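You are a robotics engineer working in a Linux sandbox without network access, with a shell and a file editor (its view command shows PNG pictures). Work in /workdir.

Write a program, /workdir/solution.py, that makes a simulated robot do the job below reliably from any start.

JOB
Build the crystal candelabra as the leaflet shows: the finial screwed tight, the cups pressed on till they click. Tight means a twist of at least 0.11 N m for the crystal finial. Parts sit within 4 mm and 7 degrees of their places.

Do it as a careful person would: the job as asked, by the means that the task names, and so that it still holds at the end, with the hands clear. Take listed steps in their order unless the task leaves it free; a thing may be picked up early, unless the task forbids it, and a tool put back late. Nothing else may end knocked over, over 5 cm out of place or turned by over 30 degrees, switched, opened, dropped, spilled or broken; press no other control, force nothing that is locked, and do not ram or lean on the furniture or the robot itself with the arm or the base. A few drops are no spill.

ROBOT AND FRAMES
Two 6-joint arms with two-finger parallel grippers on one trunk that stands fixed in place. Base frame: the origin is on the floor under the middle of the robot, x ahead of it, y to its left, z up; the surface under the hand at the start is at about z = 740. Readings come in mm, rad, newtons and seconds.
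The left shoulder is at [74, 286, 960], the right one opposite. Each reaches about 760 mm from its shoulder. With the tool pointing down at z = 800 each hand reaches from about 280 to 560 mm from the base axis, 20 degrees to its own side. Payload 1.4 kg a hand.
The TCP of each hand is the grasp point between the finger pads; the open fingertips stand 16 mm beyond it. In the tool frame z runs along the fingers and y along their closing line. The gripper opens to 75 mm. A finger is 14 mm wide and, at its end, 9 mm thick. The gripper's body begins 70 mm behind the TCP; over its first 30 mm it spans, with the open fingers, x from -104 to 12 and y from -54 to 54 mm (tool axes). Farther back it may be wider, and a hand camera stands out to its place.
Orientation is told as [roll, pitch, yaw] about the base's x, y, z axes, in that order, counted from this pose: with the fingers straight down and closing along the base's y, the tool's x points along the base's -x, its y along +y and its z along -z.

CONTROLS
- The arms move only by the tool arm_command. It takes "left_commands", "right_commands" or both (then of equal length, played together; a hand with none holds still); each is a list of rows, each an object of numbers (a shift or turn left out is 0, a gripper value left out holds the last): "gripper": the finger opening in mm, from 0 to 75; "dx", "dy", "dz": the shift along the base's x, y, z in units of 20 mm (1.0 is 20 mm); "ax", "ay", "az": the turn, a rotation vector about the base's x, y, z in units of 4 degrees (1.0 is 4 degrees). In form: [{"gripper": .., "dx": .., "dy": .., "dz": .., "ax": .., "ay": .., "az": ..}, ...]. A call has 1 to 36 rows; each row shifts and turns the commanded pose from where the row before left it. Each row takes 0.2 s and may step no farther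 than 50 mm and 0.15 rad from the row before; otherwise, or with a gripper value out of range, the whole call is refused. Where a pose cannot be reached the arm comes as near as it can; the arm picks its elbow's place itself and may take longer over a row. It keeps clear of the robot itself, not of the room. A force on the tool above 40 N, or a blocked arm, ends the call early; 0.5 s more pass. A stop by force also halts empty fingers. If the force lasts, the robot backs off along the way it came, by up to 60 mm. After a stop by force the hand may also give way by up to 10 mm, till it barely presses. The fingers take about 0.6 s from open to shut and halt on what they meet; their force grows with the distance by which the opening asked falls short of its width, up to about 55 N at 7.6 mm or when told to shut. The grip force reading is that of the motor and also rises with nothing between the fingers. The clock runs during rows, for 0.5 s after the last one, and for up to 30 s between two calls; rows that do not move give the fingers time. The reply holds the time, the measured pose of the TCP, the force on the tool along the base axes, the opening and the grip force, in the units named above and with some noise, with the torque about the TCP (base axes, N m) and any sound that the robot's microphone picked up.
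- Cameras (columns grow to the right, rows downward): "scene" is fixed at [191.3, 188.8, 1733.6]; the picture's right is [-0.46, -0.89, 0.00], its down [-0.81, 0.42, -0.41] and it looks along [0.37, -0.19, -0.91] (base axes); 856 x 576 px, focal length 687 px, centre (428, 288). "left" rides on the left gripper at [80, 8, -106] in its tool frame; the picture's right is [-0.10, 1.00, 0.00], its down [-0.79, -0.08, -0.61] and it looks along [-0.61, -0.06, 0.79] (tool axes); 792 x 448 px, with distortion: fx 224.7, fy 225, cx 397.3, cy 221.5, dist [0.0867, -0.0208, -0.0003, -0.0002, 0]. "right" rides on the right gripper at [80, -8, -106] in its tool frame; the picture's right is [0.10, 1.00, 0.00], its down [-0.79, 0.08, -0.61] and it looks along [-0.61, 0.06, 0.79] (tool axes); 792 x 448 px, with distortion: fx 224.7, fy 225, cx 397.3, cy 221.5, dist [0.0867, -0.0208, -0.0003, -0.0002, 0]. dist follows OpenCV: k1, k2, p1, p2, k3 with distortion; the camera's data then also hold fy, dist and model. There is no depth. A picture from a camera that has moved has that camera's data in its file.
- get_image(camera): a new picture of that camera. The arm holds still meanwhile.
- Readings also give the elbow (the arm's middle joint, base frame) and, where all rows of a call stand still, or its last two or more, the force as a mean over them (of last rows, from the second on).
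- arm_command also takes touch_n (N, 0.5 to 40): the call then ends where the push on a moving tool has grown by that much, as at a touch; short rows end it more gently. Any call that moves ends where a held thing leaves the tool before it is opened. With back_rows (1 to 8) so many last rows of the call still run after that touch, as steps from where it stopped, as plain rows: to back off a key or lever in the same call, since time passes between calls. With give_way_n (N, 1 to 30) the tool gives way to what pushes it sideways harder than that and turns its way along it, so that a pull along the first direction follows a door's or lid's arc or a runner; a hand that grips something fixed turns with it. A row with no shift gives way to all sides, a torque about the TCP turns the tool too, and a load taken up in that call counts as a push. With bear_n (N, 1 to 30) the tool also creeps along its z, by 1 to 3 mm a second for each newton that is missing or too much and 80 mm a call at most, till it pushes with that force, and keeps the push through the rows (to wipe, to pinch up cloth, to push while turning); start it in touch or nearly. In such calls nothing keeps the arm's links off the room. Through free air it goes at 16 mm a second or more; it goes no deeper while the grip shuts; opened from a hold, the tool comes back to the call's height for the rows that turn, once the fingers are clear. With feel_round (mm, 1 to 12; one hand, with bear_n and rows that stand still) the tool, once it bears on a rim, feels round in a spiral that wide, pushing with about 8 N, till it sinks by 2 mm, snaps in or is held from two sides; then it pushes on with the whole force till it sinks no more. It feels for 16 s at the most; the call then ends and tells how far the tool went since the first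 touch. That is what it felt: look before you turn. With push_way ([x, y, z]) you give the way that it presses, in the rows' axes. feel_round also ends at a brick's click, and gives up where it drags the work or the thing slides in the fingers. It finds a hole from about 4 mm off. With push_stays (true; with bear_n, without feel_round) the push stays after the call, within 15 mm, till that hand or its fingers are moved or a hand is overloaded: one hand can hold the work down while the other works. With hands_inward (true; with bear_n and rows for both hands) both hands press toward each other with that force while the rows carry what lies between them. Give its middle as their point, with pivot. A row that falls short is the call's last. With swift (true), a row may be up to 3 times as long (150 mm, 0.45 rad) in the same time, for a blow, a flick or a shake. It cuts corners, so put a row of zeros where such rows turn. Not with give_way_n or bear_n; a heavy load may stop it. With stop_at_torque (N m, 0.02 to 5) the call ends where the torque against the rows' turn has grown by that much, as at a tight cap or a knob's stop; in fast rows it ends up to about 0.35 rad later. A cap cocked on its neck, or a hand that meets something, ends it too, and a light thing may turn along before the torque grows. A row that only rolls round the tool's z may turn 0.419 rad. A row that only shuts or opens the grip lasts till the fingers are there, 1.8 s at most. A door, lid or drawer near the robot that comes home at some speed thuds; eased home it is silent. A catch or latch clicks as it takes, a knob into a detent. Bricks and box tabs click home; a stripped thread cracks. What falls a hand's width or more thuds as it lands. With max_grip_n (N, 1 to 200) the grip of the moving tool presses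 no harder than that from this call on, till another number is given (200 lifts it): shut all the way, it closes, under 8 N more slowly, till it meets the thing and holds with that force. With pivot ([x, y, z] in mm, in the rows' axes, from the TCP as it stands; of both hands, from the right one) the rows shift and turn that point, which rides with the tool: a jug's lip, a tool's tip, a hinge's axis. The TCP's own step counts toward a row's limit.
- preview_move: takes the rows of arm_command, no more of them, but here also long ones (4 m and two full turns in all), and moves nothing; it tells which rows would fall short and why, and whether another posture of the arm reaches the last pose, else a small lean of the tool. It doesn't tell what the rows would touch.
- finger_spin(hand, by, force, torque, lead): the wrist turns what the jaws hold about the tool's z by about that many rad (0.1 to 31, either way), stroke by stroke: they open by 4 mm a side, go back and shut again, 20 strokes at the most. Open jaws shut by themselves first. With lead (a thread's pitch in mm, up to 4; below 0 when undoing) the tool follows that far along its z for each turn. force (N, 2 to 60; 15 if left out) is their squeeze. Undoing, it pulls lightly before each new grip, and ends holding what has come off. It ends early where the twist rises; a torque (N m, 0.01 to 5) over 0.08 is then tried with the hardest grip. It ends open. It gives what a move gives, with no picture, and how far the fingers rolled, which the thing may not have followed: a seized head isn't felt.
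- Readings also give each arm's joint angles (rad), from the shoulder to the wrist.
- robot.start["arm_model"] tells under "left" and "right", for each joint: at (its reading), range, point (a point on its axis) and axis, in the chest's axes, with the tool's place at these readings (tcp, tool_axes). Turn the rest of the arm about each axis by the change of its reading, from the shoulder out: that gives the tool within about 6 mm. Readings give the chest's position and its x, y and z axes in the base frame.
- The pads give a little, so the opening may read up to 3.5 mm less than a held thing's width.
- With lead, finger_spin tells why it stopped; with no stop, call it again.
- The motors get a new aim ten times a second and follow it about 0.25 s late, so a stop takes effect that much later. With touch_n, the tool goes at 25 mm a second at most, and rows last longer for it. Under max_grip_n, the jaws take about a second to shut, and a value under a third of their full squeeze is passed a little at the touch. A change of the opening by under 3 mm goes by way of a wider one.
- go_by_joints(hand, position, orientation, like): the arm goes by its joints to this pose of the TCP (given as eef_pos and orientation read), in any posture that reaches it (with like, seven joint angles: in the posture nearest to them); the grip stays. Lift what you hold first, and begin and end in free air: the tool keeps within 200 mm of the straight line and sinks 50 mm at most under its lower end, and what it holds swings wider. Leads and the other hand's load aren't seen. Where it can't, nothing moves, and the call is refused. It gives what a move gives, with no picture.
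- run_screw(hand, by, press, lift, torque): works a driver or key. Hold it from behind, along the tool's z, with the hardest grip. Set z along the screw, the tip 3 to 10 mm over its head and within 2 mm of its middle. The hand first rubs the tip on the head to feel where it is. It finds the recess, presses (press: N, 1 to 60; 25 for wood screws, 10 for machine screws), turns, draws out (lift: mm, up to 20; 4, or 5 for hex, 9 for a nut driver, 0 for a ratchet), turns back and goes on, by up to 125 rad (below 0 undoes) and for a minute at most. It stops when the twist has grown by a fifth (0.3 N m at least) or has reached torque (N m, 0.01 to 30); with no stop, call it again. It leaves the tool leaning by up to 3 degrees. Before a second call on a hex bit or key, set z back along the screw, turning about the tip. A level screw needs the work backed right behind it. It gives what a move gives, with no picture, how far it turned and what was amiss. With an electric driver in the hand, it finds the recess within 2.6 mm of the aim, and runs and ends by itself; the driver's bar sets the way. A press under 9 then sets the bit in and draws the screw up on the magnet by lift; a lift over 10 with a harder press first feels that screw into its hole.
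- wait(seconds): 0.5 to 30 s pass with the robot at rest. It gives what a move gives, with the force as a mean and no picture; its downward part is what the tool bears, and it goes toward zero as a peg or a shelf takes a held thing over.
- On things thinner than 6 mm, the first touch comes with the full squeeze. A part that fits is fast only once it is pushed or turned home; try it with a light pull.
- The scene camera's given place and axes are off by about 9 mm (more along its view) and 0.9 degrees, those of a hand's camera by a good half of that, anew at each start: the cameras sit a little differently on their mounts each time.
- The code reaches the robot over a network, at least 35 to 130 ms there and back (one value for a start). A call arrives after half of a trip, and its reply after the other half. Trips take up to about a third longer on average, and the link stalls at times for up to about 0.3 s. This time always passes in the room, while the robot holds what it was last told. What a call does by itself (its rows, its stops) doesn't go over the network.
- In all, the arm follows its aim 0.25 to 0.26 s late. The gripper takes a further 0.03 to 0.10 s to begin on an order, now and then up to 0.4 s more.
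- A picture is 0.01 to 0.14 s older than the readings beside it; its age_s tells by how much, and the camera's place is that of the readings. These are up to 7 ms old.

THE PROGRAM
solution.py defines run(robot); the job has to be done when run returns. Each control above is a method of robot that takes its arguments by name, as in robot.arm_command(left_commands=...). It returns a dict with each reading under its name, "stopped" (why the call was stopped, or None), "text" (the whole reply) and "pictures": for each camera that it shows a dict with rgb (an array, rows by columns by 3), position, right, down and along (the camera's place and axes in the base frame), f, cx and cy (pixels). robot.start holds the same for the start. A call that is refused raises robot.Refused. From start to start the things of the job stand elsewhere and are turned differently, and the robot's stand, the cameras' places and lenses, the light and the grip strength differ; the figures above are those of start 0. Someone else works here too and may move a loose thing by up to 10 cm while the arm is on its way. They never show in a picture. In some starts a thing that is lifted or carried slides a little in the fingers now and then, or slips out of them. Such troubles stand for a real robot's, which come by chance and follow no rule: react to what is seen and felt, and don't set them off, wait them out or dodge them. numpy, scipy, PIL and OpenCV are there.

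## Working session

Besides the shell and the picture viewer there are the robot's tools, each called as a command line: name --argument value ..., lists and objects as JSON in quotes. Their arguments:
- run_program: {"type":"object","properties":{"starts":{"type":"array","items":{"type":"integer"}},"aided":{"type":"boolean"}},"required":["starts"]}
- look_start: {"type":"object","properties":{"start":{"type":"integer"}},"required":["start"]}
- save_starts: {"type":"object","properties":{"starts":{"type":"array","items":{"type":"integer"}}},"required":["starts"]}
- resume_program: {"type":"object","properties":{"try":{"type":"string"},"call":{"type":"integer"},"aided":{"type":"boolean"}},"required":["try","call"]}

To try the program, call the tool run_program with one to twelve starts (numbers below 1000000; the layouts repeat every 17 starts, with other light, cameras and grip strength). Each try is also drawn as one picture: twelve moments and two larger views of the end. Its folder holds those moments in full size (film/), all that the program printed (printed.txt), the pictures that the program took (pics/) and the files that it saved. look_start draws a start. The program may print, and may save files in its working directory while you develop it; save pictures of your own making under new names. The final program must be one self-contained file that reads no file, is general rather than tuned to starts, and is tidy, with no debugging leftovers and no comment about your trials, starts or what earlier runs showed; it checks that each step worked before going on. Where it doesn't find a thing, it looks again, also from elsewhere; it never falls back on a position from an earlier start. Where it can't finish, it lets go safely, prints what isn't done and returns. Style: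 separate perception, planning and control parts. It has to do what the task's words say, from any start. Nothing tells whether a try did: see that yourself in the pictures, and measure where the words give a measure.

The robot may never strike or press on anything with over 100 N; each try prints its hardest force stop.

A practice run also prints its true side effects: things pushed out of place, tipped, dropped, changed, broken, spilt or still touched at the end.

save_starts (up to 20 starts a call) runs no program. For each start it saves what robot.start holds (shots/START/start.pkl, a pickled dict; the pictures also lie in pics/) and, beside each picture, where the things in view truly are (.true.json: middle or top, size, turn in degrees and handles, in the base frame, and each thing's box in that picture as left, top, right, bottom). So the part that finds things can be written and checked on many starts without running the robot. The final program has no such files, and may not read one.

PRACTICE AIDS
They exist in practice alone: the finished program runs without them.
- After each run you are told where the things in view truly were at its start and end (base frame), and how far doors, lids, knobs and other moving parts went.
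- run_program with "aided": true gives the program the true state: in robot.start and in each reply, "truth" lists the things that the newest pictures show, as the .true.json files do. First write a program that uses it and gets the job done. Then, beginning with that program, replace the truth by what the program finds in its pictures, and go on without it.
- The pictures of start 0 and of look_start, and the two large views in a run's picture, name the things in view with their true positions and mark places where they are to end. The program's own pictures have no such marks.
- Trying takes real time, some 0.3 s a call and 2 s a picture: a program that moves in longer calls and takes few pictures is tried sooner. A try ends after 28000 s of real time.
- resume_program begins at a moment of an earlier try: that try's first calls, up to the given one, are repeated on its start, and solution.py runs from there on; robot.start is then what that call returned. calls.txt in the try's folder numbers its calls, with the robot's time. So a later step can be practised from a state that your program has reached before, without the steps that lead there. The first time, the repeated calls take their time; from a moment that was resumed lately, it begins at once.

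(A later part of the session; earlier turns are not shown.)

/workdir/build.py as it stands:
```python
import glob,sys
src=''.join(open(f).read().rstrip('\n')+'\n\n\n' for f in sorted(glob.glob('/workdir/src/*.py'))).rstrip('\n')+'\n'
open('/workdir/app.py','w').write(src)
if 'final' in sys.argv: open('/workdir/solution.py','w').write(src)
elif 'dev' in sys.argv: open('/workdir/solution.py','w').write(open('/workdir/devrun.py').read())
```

run_program --starts '[109,110,111,112,113,114,115,116,117,118,119,120]' --aided true

```text
start 109: the program ran to its end; ended at 1157 s after 631 calls; force stops 0; side effects: none; picture: runs/031_start109/film.png
truly, at the start (base frame, mm): candelabra foot middle [495.0, -5.0, 838.0], turned -90.0 degrees; crystal ball bead middle [390.0, 295.0, 765.0], turned -90.0 degrees; rhinestone spacer middle [390.0, 220.0, 754.0], turned -90.0 degrees; pink barrel bead middle [390.0, 150.0, 770.0], turned -90.0 degrees; candelabra crown middle [540.0, 230.0, 770.0], turned -45.0 degrees; pink crystal drop middle [535.0, -150.0, 797.0], turned -90.0 degrees; white taper candle middle [610.0, -150.0, 811.0], turned -90.0 degrees; pink crystal drop middle [535.0, -205.0, 797.0], turned -90.0 degrees; white taper candle middle [610.0, -205.0, 811.0], turned -90.0 degrees; pink crystal drop middle [535.0, -260.0, 797.0], turned -90.0 degrees; white taper candle middle [610.0, -260.0, 811.0], turned -90.0 degrees; pink crystal drop middle [535.0, -315.0, 797.0], turned -90.0 degrees; white taper candle middle [610.0, -315.0, 811.0], turned -90.0 degrees; crystal finial middle [383.0, -230.0, 767.0], turned 180.0 degrees; candle cup middle [455.0, -150.0, 764.0], turned 180.0 degrees; candle cup middle [455.0, -205.0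, 764.0], turned 180.0 degrees
truly, at the end (base frame, mm): candelabra foot middle [494.0, -5.0, 838.0], turned -94.0 degrees; crystal ball bead middle [494.0, -5.0, 799.0], turned -113.0 degrees; rhinestone spacer middle [494.0, -5.0, 822.0], turned -127.0 degrees; pink barrel bead middle [495.0, -6.0, 851.0], turned -106.0 degrees; candelabra crown middle [495.0, -6.0, 894.0], turned -92.0 degrees; pink crystal drop middle [540.0, 38.0, 883.0], turned -107.0 degrees; white taper candle middle [580.0, -9.0, 966.0], turned -76.0 degrees; pink crystal drop middle [538.0, -50.0, 883.0], turned -49.0 degrees; white taper candle middle [610.0, -205.0, 811.0], turned -98.0 degrees; pink crystal drop middle [453.0, 41.0, 883.0], turned -64.0 degrees; white taper candle middle [498.0, 79.0, 966.0], turned -17.0 degrees; pink crystal drop middle [450.0, -45.0, 883.0], turned -66.0 degrees; white taper candle middle [492.0, -91.0, 966.0], turned -62.0 degrees; crystal finial middle [494.0, -5.0, 936.0], turned 153.0 degrees; candle cup middle [580.0, -9.0, 915.0], turned 129.0 degrees; candle cup middle [498.0, 79.0, 915.0], turned 136.0 degrees
A step did not work: the rhinestone spacer is not seen where it was.
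A step did not work: no hand can take the white taper candle.
A step did not work: no hand can take the white taper candle.
A step did not work: no hand can take the white taper candle.
A step did not work: no hand can take the white taper candle.
A step did not work: no hand can take the white taper candle.
A step did not work: no hand can take the white taper candle.
A step did not work: no hand can take the white taper candle.
A step did not work: no hand can take the white taper candle.
A step did not work: no hand can take the white taper candle.
Stopping: too many steps did not work.
Not done: white taper candle.
checkpoint end call 631 t 1156.7 real 1926

start 110: the program ran to its end; ended at 1059 s after 614 calls; force stops 0; side effects: none; picture: runs/031_start110/film.png
truly, at the start (base frame, mm): candelabra foot middle [495.0, -5.0, 838.0], turned -90.0 degrees; crystal ball bead middle [390.0, 295.0, 765.0], turned -90.0 degrees; rhinestone spacer middle [390.0, 220.0, 754.0], turned -90.0 degrees; pink barrel bead middle [390.0, 150.0, 770.0], turned -90.0 degrees; candelabra crown middle [540.0, 230.0, 770.0], turned -45.0 degrees; pink crystal drop middle [535.0, -150.0, 797.0], turned -90.0 degrees; white taper candle middle [610.0, -150.0, 811.0], turned -90.0 degrees; pink crystal drop middle [535.0, -205.0, 797.0], turned -90.0 degrees; white taper candle middle [610.0, -205.0, 811.0], turned -90.0 degrees; pink crystal drop middle [535.0, -260.0, 797.0], turned -90.0 degrees; white taper candle middle [610.0, -260.0, 811.0], turned -90.0 degrees; pink crystal drop middle [535.0, -315.0, 797.0], turned -90.0 degrees; white taper candle middle [610.0, -315.0, 811.0], turned -90.0 degrees; crystal finial middle [383.0, -230.0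, 767.0], turned 180.0 degrees; candle cup middle [455.0, -150.0, 764.0], turned 180.0 degrees; candle cup middle [455.0, -205.0, 764.0], turned 180.0 degrees
truly, at the end (base frame, mm): candelabra foot middle [492.0, -6.0, 838.0], turned -94.0 degrees; crystal ball bead middle [493.0, -6.0, 799.0], turned -116.0 degrees; rhinestone spacer middle [492.0, -6.0, 822.0], turned -92.0 degrees; pink barrel bead middle [492.0, -6.0, 851.0], turned -105.0 degrees; candelabra crown middle [492.0, -6.0, 894.0], turned -93.0 degrees; pink crystal drop middle [538.0, 36.0, 883.0], turned -95.0 degrees; white taper candle middle [578.0, -10.0, 966.0], turned -64.0 degrees; pink crystal drop middle [535.0, -51.0, 883.0], turned -36.0 degrees; white taper candle middle [497.0, 79.0, 966.0], turned -33.0 degrees; pink crystal drop middle [451.0, 40.0, 883.0], turned -54.0 degrees; white taper candle middle [489.0, -91.0, 966.0], turned -29.0 degrees; pink crystal drop middle [447.0, -46.0, 883.0], turned -64.0 degrees; white taper candle middle [408.0, -2.0, 966.0], turned -57.0 degrees; crystal finial middle [492.0, -6.0, 936.0], turned 156.0 degrees; candle cup middle [577.0, -10.0, 915.0], turned 127.0 degrees; candle cup middle [497.0, 79.0, 915.0], turned 137.0 degrees
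The candelabra is built.
checkpoint end call 614 t 1059.0 real 1771

start 111: the program ran to its end; ended at 1069 s after 615 calls; force stops 0; side effects: none; picture: runs/031_start111/film.png
truly, at the start (base frame, mm): candelabra foot middle [491.0, -18.0, 838.0], turned -90.0 degrees; crystal ball bead middle [385.0, 282.0, 765.0], turned -90.0 degrees; rhinestone spacer middle [385.0, 207.0, 754.0], turned -90.0 degrees; pink barrel bead middle [385.0, 137.0, 770.0], turned -90.0 degrees; candelabra crown middle [535.0, 217.0, 770.0], turned -45.0 degrees; pink crystal drop middle [531.0, -163.0, 797.0], turned -90.0 degrees; white taper candle middle [606.0, -163.0, 811.0], turned -90.0 degrees; pink crystal drop middle [531.0, -218.0, 797.0], turned -90.0 degrees; white taper candle middle [606.0, -218.0, 811.0], turned -90.0 degrees; pink crystal drop middle [532.0, -273.0, 797.0], turned -90.0 degrees; white taper candle middle [607.0, -273.0, 811.0], turned -90.0 degrees; pink crystal drop middle [532.0, -328.0, 797.0], turned -90.0 degrees; white taper candle middle [607.0, -328.0, 811.0], turned -90.0 degrees; crystal finial middle [379.0, -243.0, 767.0], turned -180.0 degrees; candle cup middle [451.0, -163.0, 764.0], turned -180.0 degrees; candle cup middle [451.0, -218.0, 764.0], turned -180.0 degrees
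truly, at the end (base frame, mm): candelabra foot middle [493.0, -18.0, 838.0], turned -93.0 degrees; crystal ball bead middle [493.0, -18.0, 799.0], turned -114.0 degrees; rhinestone spacer middle [493.0, -18.0, 822.0], turned -89.0 degrees; pink barrel bead middle [493.0, -18.0, 851.0], turned -103.0 degrees; candelabra crown middle [494.0, -19.0, 894.0], turned -91.0 degrees; pink crystal drop middle [538.0, -63.0, 883.0], turned -77.0 degrees; white taper candle middle [579.0, -20.0, 966.0], turned -50.0 degrees; pink crystal drop middle [538.0, 24.0, 883.0], turned -51.0 degrees; white taper candle middle [492.0, -103.0, 966.0], turned -49.0 degrees; pink crystal drop middle [450.0, -63.0, 883.0], turned -48.0 degrees; white taper candle middle [495.0, 67.0, 966.0], turned -15.0 degrees; pink crystal drop middle [450.0, 24.0, 883.0], turned -68.0 degrees; white taper candle middle [409.0, -17.0, 966.0], turned -60.0 degrees; crystal finial middle [493.0, -18.0, 936.0], turned 179.0 degrees; candle cup middle [579.0, -20.0, 915.0], turned 130.0 degrees; candle cup middle [492.0, -104.0, 915.0], turned 122.0 degrees
follow crystal finial [ 381.4 -242.3  748.4] True [ 398.3 -187.1  748.4]
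A step did not work: the crystal finial has been moved.
follow crystal finial [ 405.8 -180.1  748.4] True [ 410.8 -147.9  748.4]
A step did not work: the crystal finial has been moved.
A step did not work: the right hand stopped: right hand out of reach, approached as far as the arm can: row 23 (row 23: the arm can't take that pose from this posture; short by 8.0 mm and 0.035 rad).
The candelabra is built.
checkpoint end call 615 t 1068.9 real 1818

start 112: the program ran to its end; ended at 1051 s after 605 calls; force stops 0; side effects: none; picture: runs/031_start112/film.png
truly, at the start (base frame, mm): candelabra foot middle [490.0, -21.0, 838.0], turned -91.0 degrees; crystal ball bead middle [392.0, 281.0, 765.0], turned -91.0 degrees; rhinestone spacer middle [390.0, 206.0, 754.0], turned -91.0 degrees; pink barrel bead middle [388.0, 136.0, 770.0], turned -91.0 degrees; candelabra crown middle [540.0, 213.0, 770.0], turned -46.0 degrees; pink crystal drop middle [526.0, -167.0, 797.0], turned -91.0 degrees; white taper candle middle [601.0, -169.0, 811.0], turned -91.0 degrees; pink crystal drop middle [525.0, -222.0, 797.0], turned -91.0 degrees; white taper candle middle [600.0, -224.0, 811.0], turned -91.0 degrees; pink crystal drop middle [524.0, -277.0, 797.0], turned -91.0 degrees; white taper candle middle [599.0, -279.0, 811.0], turned -91.0 degrees; pink crystal drop middle [522.0, -332.0, 797.0], turned -91.0 degrees; white taper candle middle [597.0, -334.0, 811.0], turned -91.0 degrees; crystal finial middle [372.0, -243.0, 767.0], turned 179.0 degrees; candle cup middle [446.0, -165.0, 764.0], turned 179.0 degrees; candle cup middle [445.0, -220.0, 764.0], turned 179.0 degrees
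truly, at the end (base frame, mm): candelabra foot middle [492.0, 4.0, 838.0], turned -179.0 degrees; crystal ball bead middle [492.0, 4.0, 799.0], turned 160.0 degrees; rhinestone spacer middle [492.0, 4.0, 822.0], turned -175.0 degrees; pink barrel bead middle [492.0, 3.0, 851.0], turned 171.0 degrees; candelabra crown middle [492.0, 3.0, 894.0], turned -178.0 degrees; pink crystal drop middle [539.0, -39.0, 883.0], turned -100.0 degrees; white taper candle middle [577.0, 6.0, 966.0], turned -49.0 degrees; pink crystal drop middle [535.0, 50.0, 883.0], turned -38.0 degrees; white taper candle middle [496.0, -82.0, 966.0], turned -35.0 degrees; pink crystal drop middle [451.0, -41.0, 883.0], turned -46.0 degrees; white taper candle middle [488.0, 88.0, 966.0], turned -13.0 degrees; pink crystal drop middle [446.0, 45.0, 883.0], turned -67.0 degrees; white taper candle middle [407.0, 0.0, 966.0], turned -58.0 degrees; crystal finial middle [492.0, 4.0, 936.0], turned 68.0 degrees; candle cup middle [577.0, 6.0, 915.0], turned 143.0 degrees; candle cup middle [495.0, -82.0, 915.0], turned 159.0 degrees
The candelabra is built.
checkpoint end call 605 t 1050.9 real 1792

start 113: the program ran to its end; ended at 1513 s after 810 calls; force stops 0; side effects: none; picture: runs/031_start113/film.png
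truly, at the start (base frame, mm): candelabra foot middle [495.0, -5.0, 838.0], turned -90.0 degrees; crystal ball bead middle [390.0, 295.0, 765.0], turned -90.0 degrees; rhinestone spacer middle [390.0, 220.0, 754.0], turned -90.0 degrees; pink barrel bead middle [390.0, 150.0, 770.0], turned -90.0 degrees; candelabra crown middle [540.0, 230.0, 770.0], turned -45.0 degrees; pink crystal drop middle [535.0, -150.0, 797.0], turned -90.0 degrees; white taper candle middle [610.0, -150.0, 811.0], turned -90.0 degrees; pink crystal drop middle [535.0, -205.0, 797.0], turned -90.0 degrees; white taper candle middle [610.0, -205.0, 811.0], turned -90.0 degrees; pink crystal drop middle [535.0, -260.0, 797.0], turned -90.0 degrees; white taper candle middle [610.0, -260.0, 811.0], turned -90.0 degrees; pink crystal drop middle [535.0, -315.0, 797.0], turned -90.0 degrees; white taper candle middle [610.0, -315.0, 811.0], turned -90.0 degrees; crystal finial middle [383.0, -230.0, 767.0], turned 180.0 degrees; candle cup middle [455.0, -150.0, 764.0], turned 180.0 degrees; candle cup middle [455.0, -205.0, 764.0], turned 180.0 degrees
truly, at the end (base frame, mm): candelabra foot middle [401.0, 5.0, 838.0], turned 95.0 degrees; crystal ball bead middle [402.0, 5.0, 799.0], turned 73.0 degrees; rhinestone spacer middle [402.0, 5.0, 822.0], turned -17.0 degrees; pink barrel bead middle [402.0, 5.0, 851.0], turned 18.0 degrees; candelabra crown middle [401.0, 4.0, 894.0], turned -89.0 degrees; pink crystal drop middle [445.0, -37.0, 883.0], turned -82.0 degrees; white taper candle middle [487.0, 6.0, 966.0], turned -35.0 degrees; pink crystal drop middle [443.0, 50.0, 883.0], turned -44.0 degrees; white taper candle middle [404.0, -80.0, 966.0], turned -43.0 degrees; pink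 crystal drop middle [357.0, -39.0, 883.0], turned -52.0 degrees; white taper candle middle [399.0, 89.0, 966.0], turned -30.0 degrees; pink crystal drop middle [355.0, 48.0, 883.0], turned -59.0 degrees; white taper candle middle [316.0, 3.0, 966.0], turned -36.0 degrees; crystal finial middle [401.0, 5.0, 936.0], turned -20.0 degrees; candle cup middle [486.0, 6.0, 915.0], turned 161.0 degrees; candle cup middle [403.0, -81.0, 915.0], turned 165.0 degrees
A step did not work: the left hand stopped: left hand out of reach, approached as far as the arm can: row 2 (row 2: the arm would meet the other arm; short by 4.0 mm and 0.0 rad).
A step did not work: the right hand stopped: right hand out of reach, approached as far as the arm can: row 9 (row 9: the arm would meet the other arm; short by 1.0 mm and 0.087 rad).
A step did not work: the right hand stopped: right hand out of reach, approached as far as the arm can: row 9 (row 9: the arm would meet the other arm; short by 2.0 mm and 0.122 rad).
A step did not work: the right hand stopped: right hand out of reach, approached as far as the arm can: row 8 (row 8: the arm would meet the other arm; short by 1.0 mm and 0.052 rad).
A step did not work: the fingers closed to 20.3 mm on the finial.
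A step did not work: the fingers closed to 0.3 mm on the crystal finial.
follow foot [495.  -12.9 747.1] True [404.8  -6.2 747.1]
The candelabra is built.
checkpoint end call 810 t 1512.7 real 3158

start 114: the program ran to its end; ended at 1115 s after 627 calls; force stops 0; side effects: none; picture: runs/031_start114/film.png
truly, at the start (base frame, mm): candelabra foot middle [495.0, -5.0, 838.0], turned -90.0 degrees; crystal ball bead middle [390.0, 295.0, 765.0], turned -90.0 degrees; rhinestone spacer middle [390.0, 220.0, 754.0], turned -90.0 degrees; pink barrel bead middle [390.0, 150.0, 770.0], turned -90.0 degrees; candelabra crown middle [540.0, 230.0, 770.0], turned -45.0 degrees; pink crystal drop middle [535.0, -150.0, 797.0], turned -90.0 degrees; white taper candle middle [610.0, -150.0, 811.0], turned -90.0 degrees; pink crystal drop middle [535.0, -205.0, 797.0], turned -90.0 degrees; white taper candle middle [610.0, -205.0, 811.0], turned -90.0 degrees; pink crystal drop middle [535.0, -260.0, 797.0], turned -90.0 degrees; white taper candle middle [610.0, -260.0, 811.0], turned -90.0 degrees; pink crystal drop middle [535.0, -315.0, 797.0], turned -90.0 degrees; white taper candle middle [610.0, -315.0, 811.0], turned -90.0 degrees; crystal finial middle [383.0, -230.0, 767.0], turned 180.0 degrees; candle cup middle [455.0, -150.0, 764.0], turned 180.0 degrees; candle cup middle [455.0, -205.0, 764.0], turned 180.0 degrees
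truly, at the end (base frame, mm): candelabra foot middle [488.0, 20.0, 838.0], turned -180.0 degrees; crystal ball bead middle [488.0, 20.0, 799.0], turned 159.0 degrees; rhinestone spacer middle [488.0, 20.0, 822.0], turned 159.0 degrees; pink barrel bead middle [488.0, 19.0, 851.0], turned 168.0 degrees; candelabra crown middle [488.0, 19.0, 894.0], turned -179.0 degrees; pink crystal drop middle [529.0, 66.0, 883.0], turned -114.0 degrees; white taper candle middle [573.0, 22.0, 966.0], turned -48.0 degrees; pink crystal drop middle [535.0, -23.0, 883.0], turned -33.0 degrees; white taper candle middle [486.0, 105.0, 966.0], turned -20.0 degrees; pink crystal drop middle [445.0, -23.0, 883.0], turned -35.0 degrees; white taper candle middle [490.0, -65.0, 966.0], turned -53.0 degrees; pink crystal drop middle [442.0, 64.0, 883.0], turned -54.0 degrees; white taper candle middle [609.0, -315.0, 811.0], turned -90.0 degrees; crystal finial middle [488.0, 20.0, 936.0], turned 64.0 degrees; candle cup middle [573.0, 21.0, 915.0], turned 146.0 degrees; candle cup middle [486.0, 104.0, 915.0], turned 176.0 degrees
A step did not work: no hand can take the white taper candle.
A step did not work: no hand can take the white taper candle.
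A step did not work: no hand can take the white taper candle.
A step did not work: no hand can take the white taper candle.
A step did not work: no hand can take the white taper candle.
A step did not work: no hand can take the white taper candle.
A step did not work: no hand can take the white taper candle.
A step did not work: no hand can take the white taper candle.
A step did not work: no hand can take the white taper candle.
Stopping: too many steps did not work.
Not done: white taper candle.
checkpoint end call 627 t 1114.5 real 1985

start 115: the program ran to its end; ended at 1269 s after 782 calls; force stops 0; side effects: none; picture: runs/031_start115/film.png
truly, at the start (base frame, mm): candelabra foot middle [495.0, -5.0, 838.0], turned -90.0 degrees; crystal ball bead middle [390.0, 295.0, 765.0], turned -90.0 degrees; rhinestone spacer middle [390.0, 220.0, 754.0], turned -90.0 degrees; pink barrel bead middle [390.0, 150.0, 770.0], turned -90.0 degrees; candelabra crown middle [540.0, 230.0, 770.0], turned -45.0 degrees; pink crystal drop middle [535.0, -150.0, 797.0], turned -90.0 degrees; white taper candle middle [610.0, -150.0, 811.0], turned -90.0 degrees; pink crystal drop middle [535.0, -205.0, 797.0], turned -90.0 degrees; white taper candle middle [610.0, -205.0, 811.0], turned -90.0 degrees; pink crystal drop middle [535.0, -260.0, 797.0], turned -90.0 degrees; white taper candle middle [610.0, -260.0, 811.0], turned -90.0 degrees; pink crystal drop middle [535.0, -315.0, 797.0], turned -90.0 degrees; white taper candle middle [610.0, -315.0, 811.0], turned -90.0 degrees; crystal finial middle [383.0, -230.0, 767.0], turned 180.0 degrees; candle cup middle [455.0, -150.0, 764.0], turned 180.0 degrees; candle cup middle [455.0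, -205.0, 764.0], turned 180.0 degrees
truly, at the end (base frame, mm): candelabra foot middle [494.0, -4.0, 838.0], turned -95.0 degrees; crystal ball bead middle [494.0, -4.0, 799.0], turned -116.0 degrees; rhinestone spacer middle [494.0, -4.0, 822.0], turned -116.0 degrees; pink barrel bead middle [495.0, -5.0, 851.0], turned -106.0 degrees; candelabra crown middle [495.0, -4.0, 894.0], turned -94.0 degrees; pink crystal drop middle [536.0, -50.0, 883.0], turned -93.0 degrees; white taper candle middle [580.0, -11.0, 966.0], turned -63.0 degrees; pink crystal drop middle [541.0, 37.0, 883.0], turned -55.0 degrees; white taper candle middle [501.0, 80.0, 966.0], turned -36.0 degrees; pink crystal drop middle [455.0, 42.0, 883.0], turned -56.0 degrees; white taper candle middle [489.0, -89.0, 966.0], turned -44.0 degrees; pink crystal drop middle [449.0, -45.0, 883.0], turned -68.0 degrees; white taper candle middle [410.0, 2.0, 966.0], turned -45.0 degrees; crystal finial middle [494.0, -4.0, 936.0], turned 155.0 degrees; candle cup middle [580.0, -11.0, 915.0], turned 139.0 degrees; candle cup middle [489.0, -89.0, 915.0], turned 154.0 degrees
A step did not work: the cup does not click.
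A step did not work: the cup does not click.
A step did not work: the cup does not click.
A step did not work: the cup does not click.
set down candle cup held at 48
The candelabra is built.
checkpoint end call 782 t 1269.2 real 2215

start 116: the program ran to its end; ended at 1098 s after 601 calls; force stops 0; side effects: cand taper1 on the floor; picture: runs/031_start116/film.png
truly, at the start (base frame, mm): candelabra foot middle [495.0, -5.0, 838.0], turned -90.0 degrees; crystal ball bead middle [390.0, 295.0, 765.0], turned -90.0 degrees; rhinestone spacer middle [390.0, 220.0, 754.0], turned -90.0 degrees; pink barrel bead middle [390.0, 150.0, 770.0], turned -90.0 degrees; candelabra crown middle [540.0, 230.0, 770.0], turned -45.0 degrees; pink crystal drop middle [535.0, -150.0, 797.0], turned -90.0 degrees; white taper candle middle [610.0, -150.0, 811.0], turned -90.0 degrees; pink crystal drop middle [535.0, -205.0, 797.0], turned -90.0 degrees; white taper candle middle [610.0, -205.0, 811.0], turned -90.0 degrees; pink crystal drop middle [535.0, -260.0, 797.0], turned -90.0 degrees; white taper candle middle [610.0, -260.0, 811.0], turned -90.0 degrees; pink crystal drop middle [535.0, -315.0, 797.0], turned -90.0 degrees; white taper candle middle [610.0, -315.0, 811.0], turned -90.0 degrees; crystal finial middle [383.0, -230.0, 767.0], turned 180.0 degrees; candle cup middle [455.0, -150.0, 764.0], turned 180.0 degrees; candle cup middle [455.0, -205.0, 764.0], turned 180.0 degrees
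truly, at the end (base frame, mm): candelabra foot middle [495.0, -6.0, 838.0], turned -93.0 degrees; crystal ball bead middle [495.0, -6.0, 799.0], turned -114.0 degrees; rhinestone spacer middle [495.0, -6.0, 822.0], turned -114.0 degrees; pink barrel bead middle [495.0, -6.0, 851.0], turned -104.0 degrees; candelabra crown middle [496.0, -6.0, 894.0], turned -91.0 degrees; pink crystal drop middle [539.0, 38.0, 883.0], turned -107.0 degrees; white taper candle middle [581.0, -7.0, 966.0], turned -62.0 degrees; pink crystal drop middle [539.0, -49.0, 883.0], turned -36.0 degrees; pink crystal drop middle [453.0, 39.0, 883.0], turned -64.0 degrees; white taper candle middle [497.0, 79.0, 966.0], turned -52.0 degrees; pink crystal drop middle [451.0, -47.0, 883.0], turned -53.0 degrees; white taper candle middle [494.0, -91.0, 966.0], turned -50.0 degrees; crystal finial middle [495.0, -6.0, 936.0], turned 155.0 degrees; candle cup middle [581.0, -8.0, 915.0], turned 154.0 degrees; candle cup middle [497.0, 79.0, 915.0], turned 172.0 degrees; candle cup middle [494.0, -91.0, 915.0], turned 165.0 degrees
follow rack [ 525.7 -232.   747.4] True [ 536.3 -236.3  747.4]
A step did not work: the white taper candle is not seen where it was.
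follow rack [ 535.3 -234.7  747.4] True [ 491.9 -246.3  747.4]
A step did not work: no hand can take the white taper candle.
A step did not work: no hand can take the white taper candle.
A step did not work: no hand can take the white taper candle.
A step did not work: no hand can take the white taper candle.
A step did not work: no hand can take the white taper candle.
A step did not work: no hand can take the white taper candle.
A step did not work: no hand can take the white taper candle.
A step did not work: no hand can take the white taper candle.
Stopping: too many steps did not work.
Not done: white taper candle.
checkpoint end call 601 t 1098.2 real 1938

start 117: the program ran to its end; ended at 1029 s after 609 calls; force stops 0; side effects: none; picture: runs/031_start117/film.png
truly, at the start (base frame, mm): candelabra foot middle [495.0, -5.0, 838.0], turned -90.0 degrees; crystal ball bead middle [390.0, 295.0, 765.0], turned -90.0 degrees; rhinestone spacer middle [390.0, 220.0, 754.0], turned -90.0 degrees; pink barrel bead middle [390.0, 150.0, 770.0], turned -90.0 degrees; candelabra crown middle [540.0, 230.0, 770.0], turned -45.0 degrees; pink crystal drop middle [535.0, -150.0, 797.0], turned -90.0 degrees; white taper candle middle [610.0, -150.0, 811.0], turned -90.0 degrees; pink crystal drop middle [535.0, -205.0, 797.0], turned -90.0 degrees; white taper candle middle [610.0, -205.0, 811.0], turned -90.0 degrees; pink crystal drop middle [535.0, -260.0, 797.0], turned -90.0 degrees; white taper candle middle [610.0, -260.0, 811.0], turned -90.0 degrees; pink crystal drop middle [535.0, -315.0, 797.0], turned -90.0 degrees; white taper candle middle [610.0, -315.0, 811.0], turned -90.0 degrees; crystal finial middle [383.0, -230.0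, 767.0], turned 180.0 degrees; candle cup middle [455.0, -150.0, 764.0], turned 180.0 degrees; candle cup middle [455.0, -205.0, 764.0], turned 180.0 degrees
truly, at the end (base frame, mm): candelabra foot middle [495.0, -3.0, 838.0], turned -93.0 degrees; crystal ball bead middle [495.0, -3.0, 799.0], turned -113.0 degrees; rhinestone spacer middle [495.0, -2.0, 822.0], turned -89.0 degrees; pink barrel bead middle [495.0, -3.0, 851.0], turned -102.0 degrees; candelabra crown middle [495.0, -3.0, 894.0], turned -91.0 degrees; pink crystal drop middle [538.0, -46.0, 883.0], turned -90.0 degrees; white taper candle middle [580.0, -4.0, 966.0], turned -65.0 degrees; pink crystal drop middle [538.0, 42.0, 883.0], turned -52.0 degrees; white taper candle middle [494.0, -88.0, 966.0], turned -50.0 degrees; pink crystal drop middle [452.0, -45.0, 883.0], turned -49.0 degrees; white taper candle middle [496.0, 82.0, 966.0], turned -15.0 degrees; pink crystal drop middle [452.0, 43.0, 883.0], turned -43.0 degrees; white taper candle middle [410.0, -2.0, 966.0], turned -59.0 degrees; crystal finial middle [495.0, -3.0, 936.0], turned 162.0 degrees; candle cup middle [580.0, -4.0, 915.0], turned 155.0 degrees; candle cup middle [494.0, -88.0, 915.0], turned 158.0 degrees
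The candelabra is built.
checkpoint end call 609 t 1028.5 real 1742

start 118: the program ran to its end; ended at 1019 s after 586 calls; force stops 0; side effects: none; picture: runs/031_start118/film.png
truly, at the start (base frame, mm): candelabra foot middle [487.0, -19.0, 838.0], turned -91.0 degrees; crystal ball bead middle [386.0, 283.0, 765.0], turned -91.0 degrees; rhinestone spacer middle [385.0, 208.0, 754.0], turned -91.0 degrees; pink barrel bead middle [384.0, 138.0, 770.0], turned -91.0 degrees; candelabra crown middle [535.0, 215.0, 770.0], turned -46.0 degrees; pink crystal drop middle [524.0, -164.0, 797.0], turned -91.0 degrees; white taper candle middle [599.0, -166.0, 811.0], turned -91.0 degrees; pink crystal drop middle [523.0, -219.0, 797.0], turned -91.0 degrees; white taper candle middle [598.0, -221.0, 811.0], turned -91.0 degrees; pink crystal drop middle [523.0, -274.0, 797.0], turned -91.0 degrees; white taper candle middle [598.0, -276.0, 811.0], turned -91.0 degrees; pink crystal drop middle [522.0, -329.0, 797.0], turned -91.0 degrees; white taper candle middle [597.0, -331.0, 811.0], turned -91.0 degrees; crystal finial middle [371.0, -242.0, 767.0], turned 179.0 degrees; candle cup middle [444.0, -163.0, 764.0], turned 179.0 degrees; candle cup middle [443.0, -218.0, 764.0], turned 179.0 degrees
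truly, at the end (base frame, mm): candelabra foot middle [485.0, -21.0, 838.0], turned -93.0 degrees; crystal ball bead middle [485.0, -21.0, 799.0], turned -113.0 degrees; rhinestone spacer middle [485.0, -21.0, 822.0], turned -102.0 degrees; pink barrel bead middle [485.0, -22.0, 851.0], turned -104.0 degrees; candelabra crown middle [486.0, -22.0, 894.0], turned -92.0 degrees; pink crystal drop middle [529.0, -65.0, 883.0], turned -91.0 degrees; white taper candle middle [571.0, -24.0, 966.0], turned -64.0 degrees; pink crystal drop middle [532.0, 22.0, 883.0], turned -41.0 degrees; white taper candle middle [483.0, -107.0, 966.0], turned -63.0 degrees; pink crystal drop middle [442.0, -63.0, 883.0], turned -49.0 degrees; white taper candle middle [488.0, 63.0, 966.0], turned -29.0 degrees; pink crystal drop middle [444.0, 24.0, 883.0], turned -81.0 degrees; white taper candle middle [401.0, -19.0, 966.0], turned -60.0 degrees; crystal finial middle [485.0, -21.0, 936.0], turned 162.0 degrees; candle cup middle [571.0, -24.0, 915.0], turned 153.0 degrees; candle cup middle [483.0, -107.0, 915.0], turned 156.0 degrees
The candelabra is built.
checkpoint end call 586 t 1018.7 real 1740

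start 119: the program ran to its end; ended at 1269 s after 724 calls; force stops 0; side effects: none; picture: runs/031_start119/film.png
truly, at the start (base frame, mm): candelabra foot middle [495.0, -5.0, 838.0], turned -90.0 degrees; crystal ball bead middle [390.0, 295.0, 765.0], turned -90.0 degrees; rhinestone spacer middle [390.0, 220.0, 754.0], turned -90.0 degrees; pink barrel bead middle [390.0, 150.0, 770.0], turned -90.0 degrees; candelabra crown middle [540.0, 230.0, 770.0], turned -45.0 degrees; pink crystal drop middle [535.0, -150.0, 797.0], turned -90.0 degrees; white taper candle middle [610.0, -150.0, 811.0], turned -90.0 degrees; pink crystal drop middle [535.0, -205.0, 797.0], turned -90.0 degrees; white taper candle middle [610.0, -205.0, 811.0], turned -90.0 degrees; pink crystal drop middle [535.0, -260.0, 797.0], turned -90.0 degrees; white taper candle middle [610.0, -260.0, 811.0], turned -90.0 degrees; pink crystal drop middle [535.0, -315.0, 797.0], turned -90.0 degrees; white taper candle middle [610.0, -315.0, 811.0], turned -90.0 degrees; crystal finial middle [383.0, -230.0, 767.0], turned 180.0 degrees; candle cup middle [455.0, -150.0, 764.0], turned 180.0 degrees; candle cup middle [455.0, -205.0, 764.0], turned 180.0 degrees
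truly, at the end (base frame, mm): candelabra foot middle [495.0, -3.0, 838.0], turned -93.0 degrees; crystal ball bead middle [495.0, -3.0, 799.0], turned -114.0 degrees; rhinestone spacer middle [494.0, -3.0, 822.0], turned -92.0 degrees; pink barrel bead middle [495.0, -3.0, 851.0], turned -104.0 degrees; candelabra crown middle [495.0, -4.0, 894.0], turned -91.0 degrees; pink crystal drop middle [539.0, 40.0, 883.0], turned -107.0 degrees; white taper candle middle [580.0, -5.0, 966.0], turned -63.0 degrees; pink crystal drop middle [536.0, -48.0, 883.0], turned -49.0 degrees; white taper candle middle [497.0, 82.0, 966.0], turned -46.0 degrees; pink crystal drop middle [452.0, 42.0, 883.0], turned -64.0 degrees; white taper candle middle [410.0, -1.0, 966.0], turned -41.0 degrees; pink crystal drop middle [450.0, -46.0, 883.0], turned -65.0 degrees; white taper candle middle [493.0, -88.0, 966.0], turned -74.0 degrees; crystal finial middle [495.0, -3.0, 936.0], turned 159.0 degrees; candle cup middle [580.0, -6.0, 915.0], turned 129.0 degrees; candle cup middle [497.0, 81.0, 915.0], turned 136.0 degrees
A step did not work: the right hand stopped: right hand out of reach, approached as far as the arm can: row 9 (row 9: the arm would meet the other arm; short by 1.0 mm and 0.087 rad).
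A step did not work: the right hand stopped: right hand out of reach, approached as far as the arm can: row 9 (row 9: the arm would meet the other arm; short by 1.0 mm and 0.087 rad).
A step did not work: the right hand stopped: right hand out of reach, approached as far as the arm can: row 9 (row 9: the arm would meet the other arm; short by 2.0 mm and 0.122 rad).
A step did not work: the right hand stopped: right hand out of reach, approached as far as the arm can: row 1 (row 1: the arm would meet the other arm; short by 4.0 mm and 0.017 rad).
A step did not work: the right hand stopped: right hand out of reach, approached as far as the arm can: row 1 (row 1: the arm would meet the other arm; short by 3.0 mm and 0.0 rad).
A step did not work: the right hand stopped: right hand out of reach, approached as far as the arm can: row 1 (row 1: the arm would meet the other arm; short by 4.0 mm and 0.0 rad).
The candelabra is built.
checkpoint end call 724 t 1268.7 real 2070

start 120: the program ran to its end; ended at 1026 s after 620 calls; force stops 0; side effects: none; picture: runs/031_start120/film.png
truly, at the start (base frame, mm): candelabra foot middle [495.0, -5.0, 838.0], turned -90.0 degrees; crystal ball bead middle [390.0, 295.0, 765.0], turned -90.0 degrees; rhinestone spacer middle [390.0, 220.0, 754.0], turned -90.0 degrees; pink barrel bead middle [390.0, 150.0, 770.0], turned -90.0 degrees; candelabra crown middle [540.0, 230.0, 770.0], turned -45.0 degrees; pink crystal drop middle [535.0, -150.0, 797.0], turned -90.0 degrees; white taper candle middle [610.0, -150.0, 811.0], turned -90.0 degrees; pink crystal drop middle [535.0, -205.0, 797.0], turned -90.0 degrees; white taper candle middle [610.0, -205.0, 811.0], turned -90.0 degrees; pink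 crystal drop middle [535.0, -260.0, 797.0], turned -90.0 degrees; white taper candle middle [610.0, -260.0, 811.0], turned -90.0 degrees; pink crystal drop middle [535.0, -315.0, 797.0], turned -90.0 degrees; white taper candle middle [610.0, -315.0, 811.0], turned -90.0 degrees; crystal finial middle [383.0, -230.0, 767.0], turned 180.0 degrees; candle cup middle [455.0, -150.0, 764.0], turned 180.0 degrees; candle cup middle [455.0, -205.0, 764.0], turned 180.0 degrees
truly, at the end (base frame, mm): candelabra foot middle [494.0, -6.0, 838.0], turned -93.0 degrees; crystal ball bead middle [494.0, -6.0, 799.0], turned -114.0 degrees; rhinestone spacer middle [494.0, -6.0, 822.0], turned -114.0 degrees; pink barrel bead middle [494.0, -7.0, 851.0], turned -105.0 degrees; candelabra crown middle [494.0, -7.0, 894.0], turned -91.0 degrees; pink crystal drop middle [540.0, 38.0, 883.0], turned -108.0 degrees; white taper candle middle [579.0, -9.0, 966.0], turned -64.0 degrees; pink crystal drop middle [538.0, -51.0, 883.0], turned -37.0 degrees; white taper candle middle [496.0, 78.0, 966.0], turned -46.0 degrees; pink crystal drop middle [451.0, 38.0, 883.0], turned -54.0 degrees; white taper candle middle [492.0, -92.0, 966.0], turned -20.0 degrees; pink crystal drop middle [450.0, -47.0, 883.0], turned -55.0 degrees; white taper candle middle [410.0, -4.0, 966.0], turned -59.0 degrees; crystal finial middle [494.0, -6.0, 936.0], turned 155.0 degrees; candle cup middle [579.0, -9.0, 915.0], turned 130.0 degrees; candle cup middle [496.0, 78.0, 915.0], turned 135.0 degrees
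The candelabra is built.
checkpoint end call 620 t 1025.7 real 1758
```

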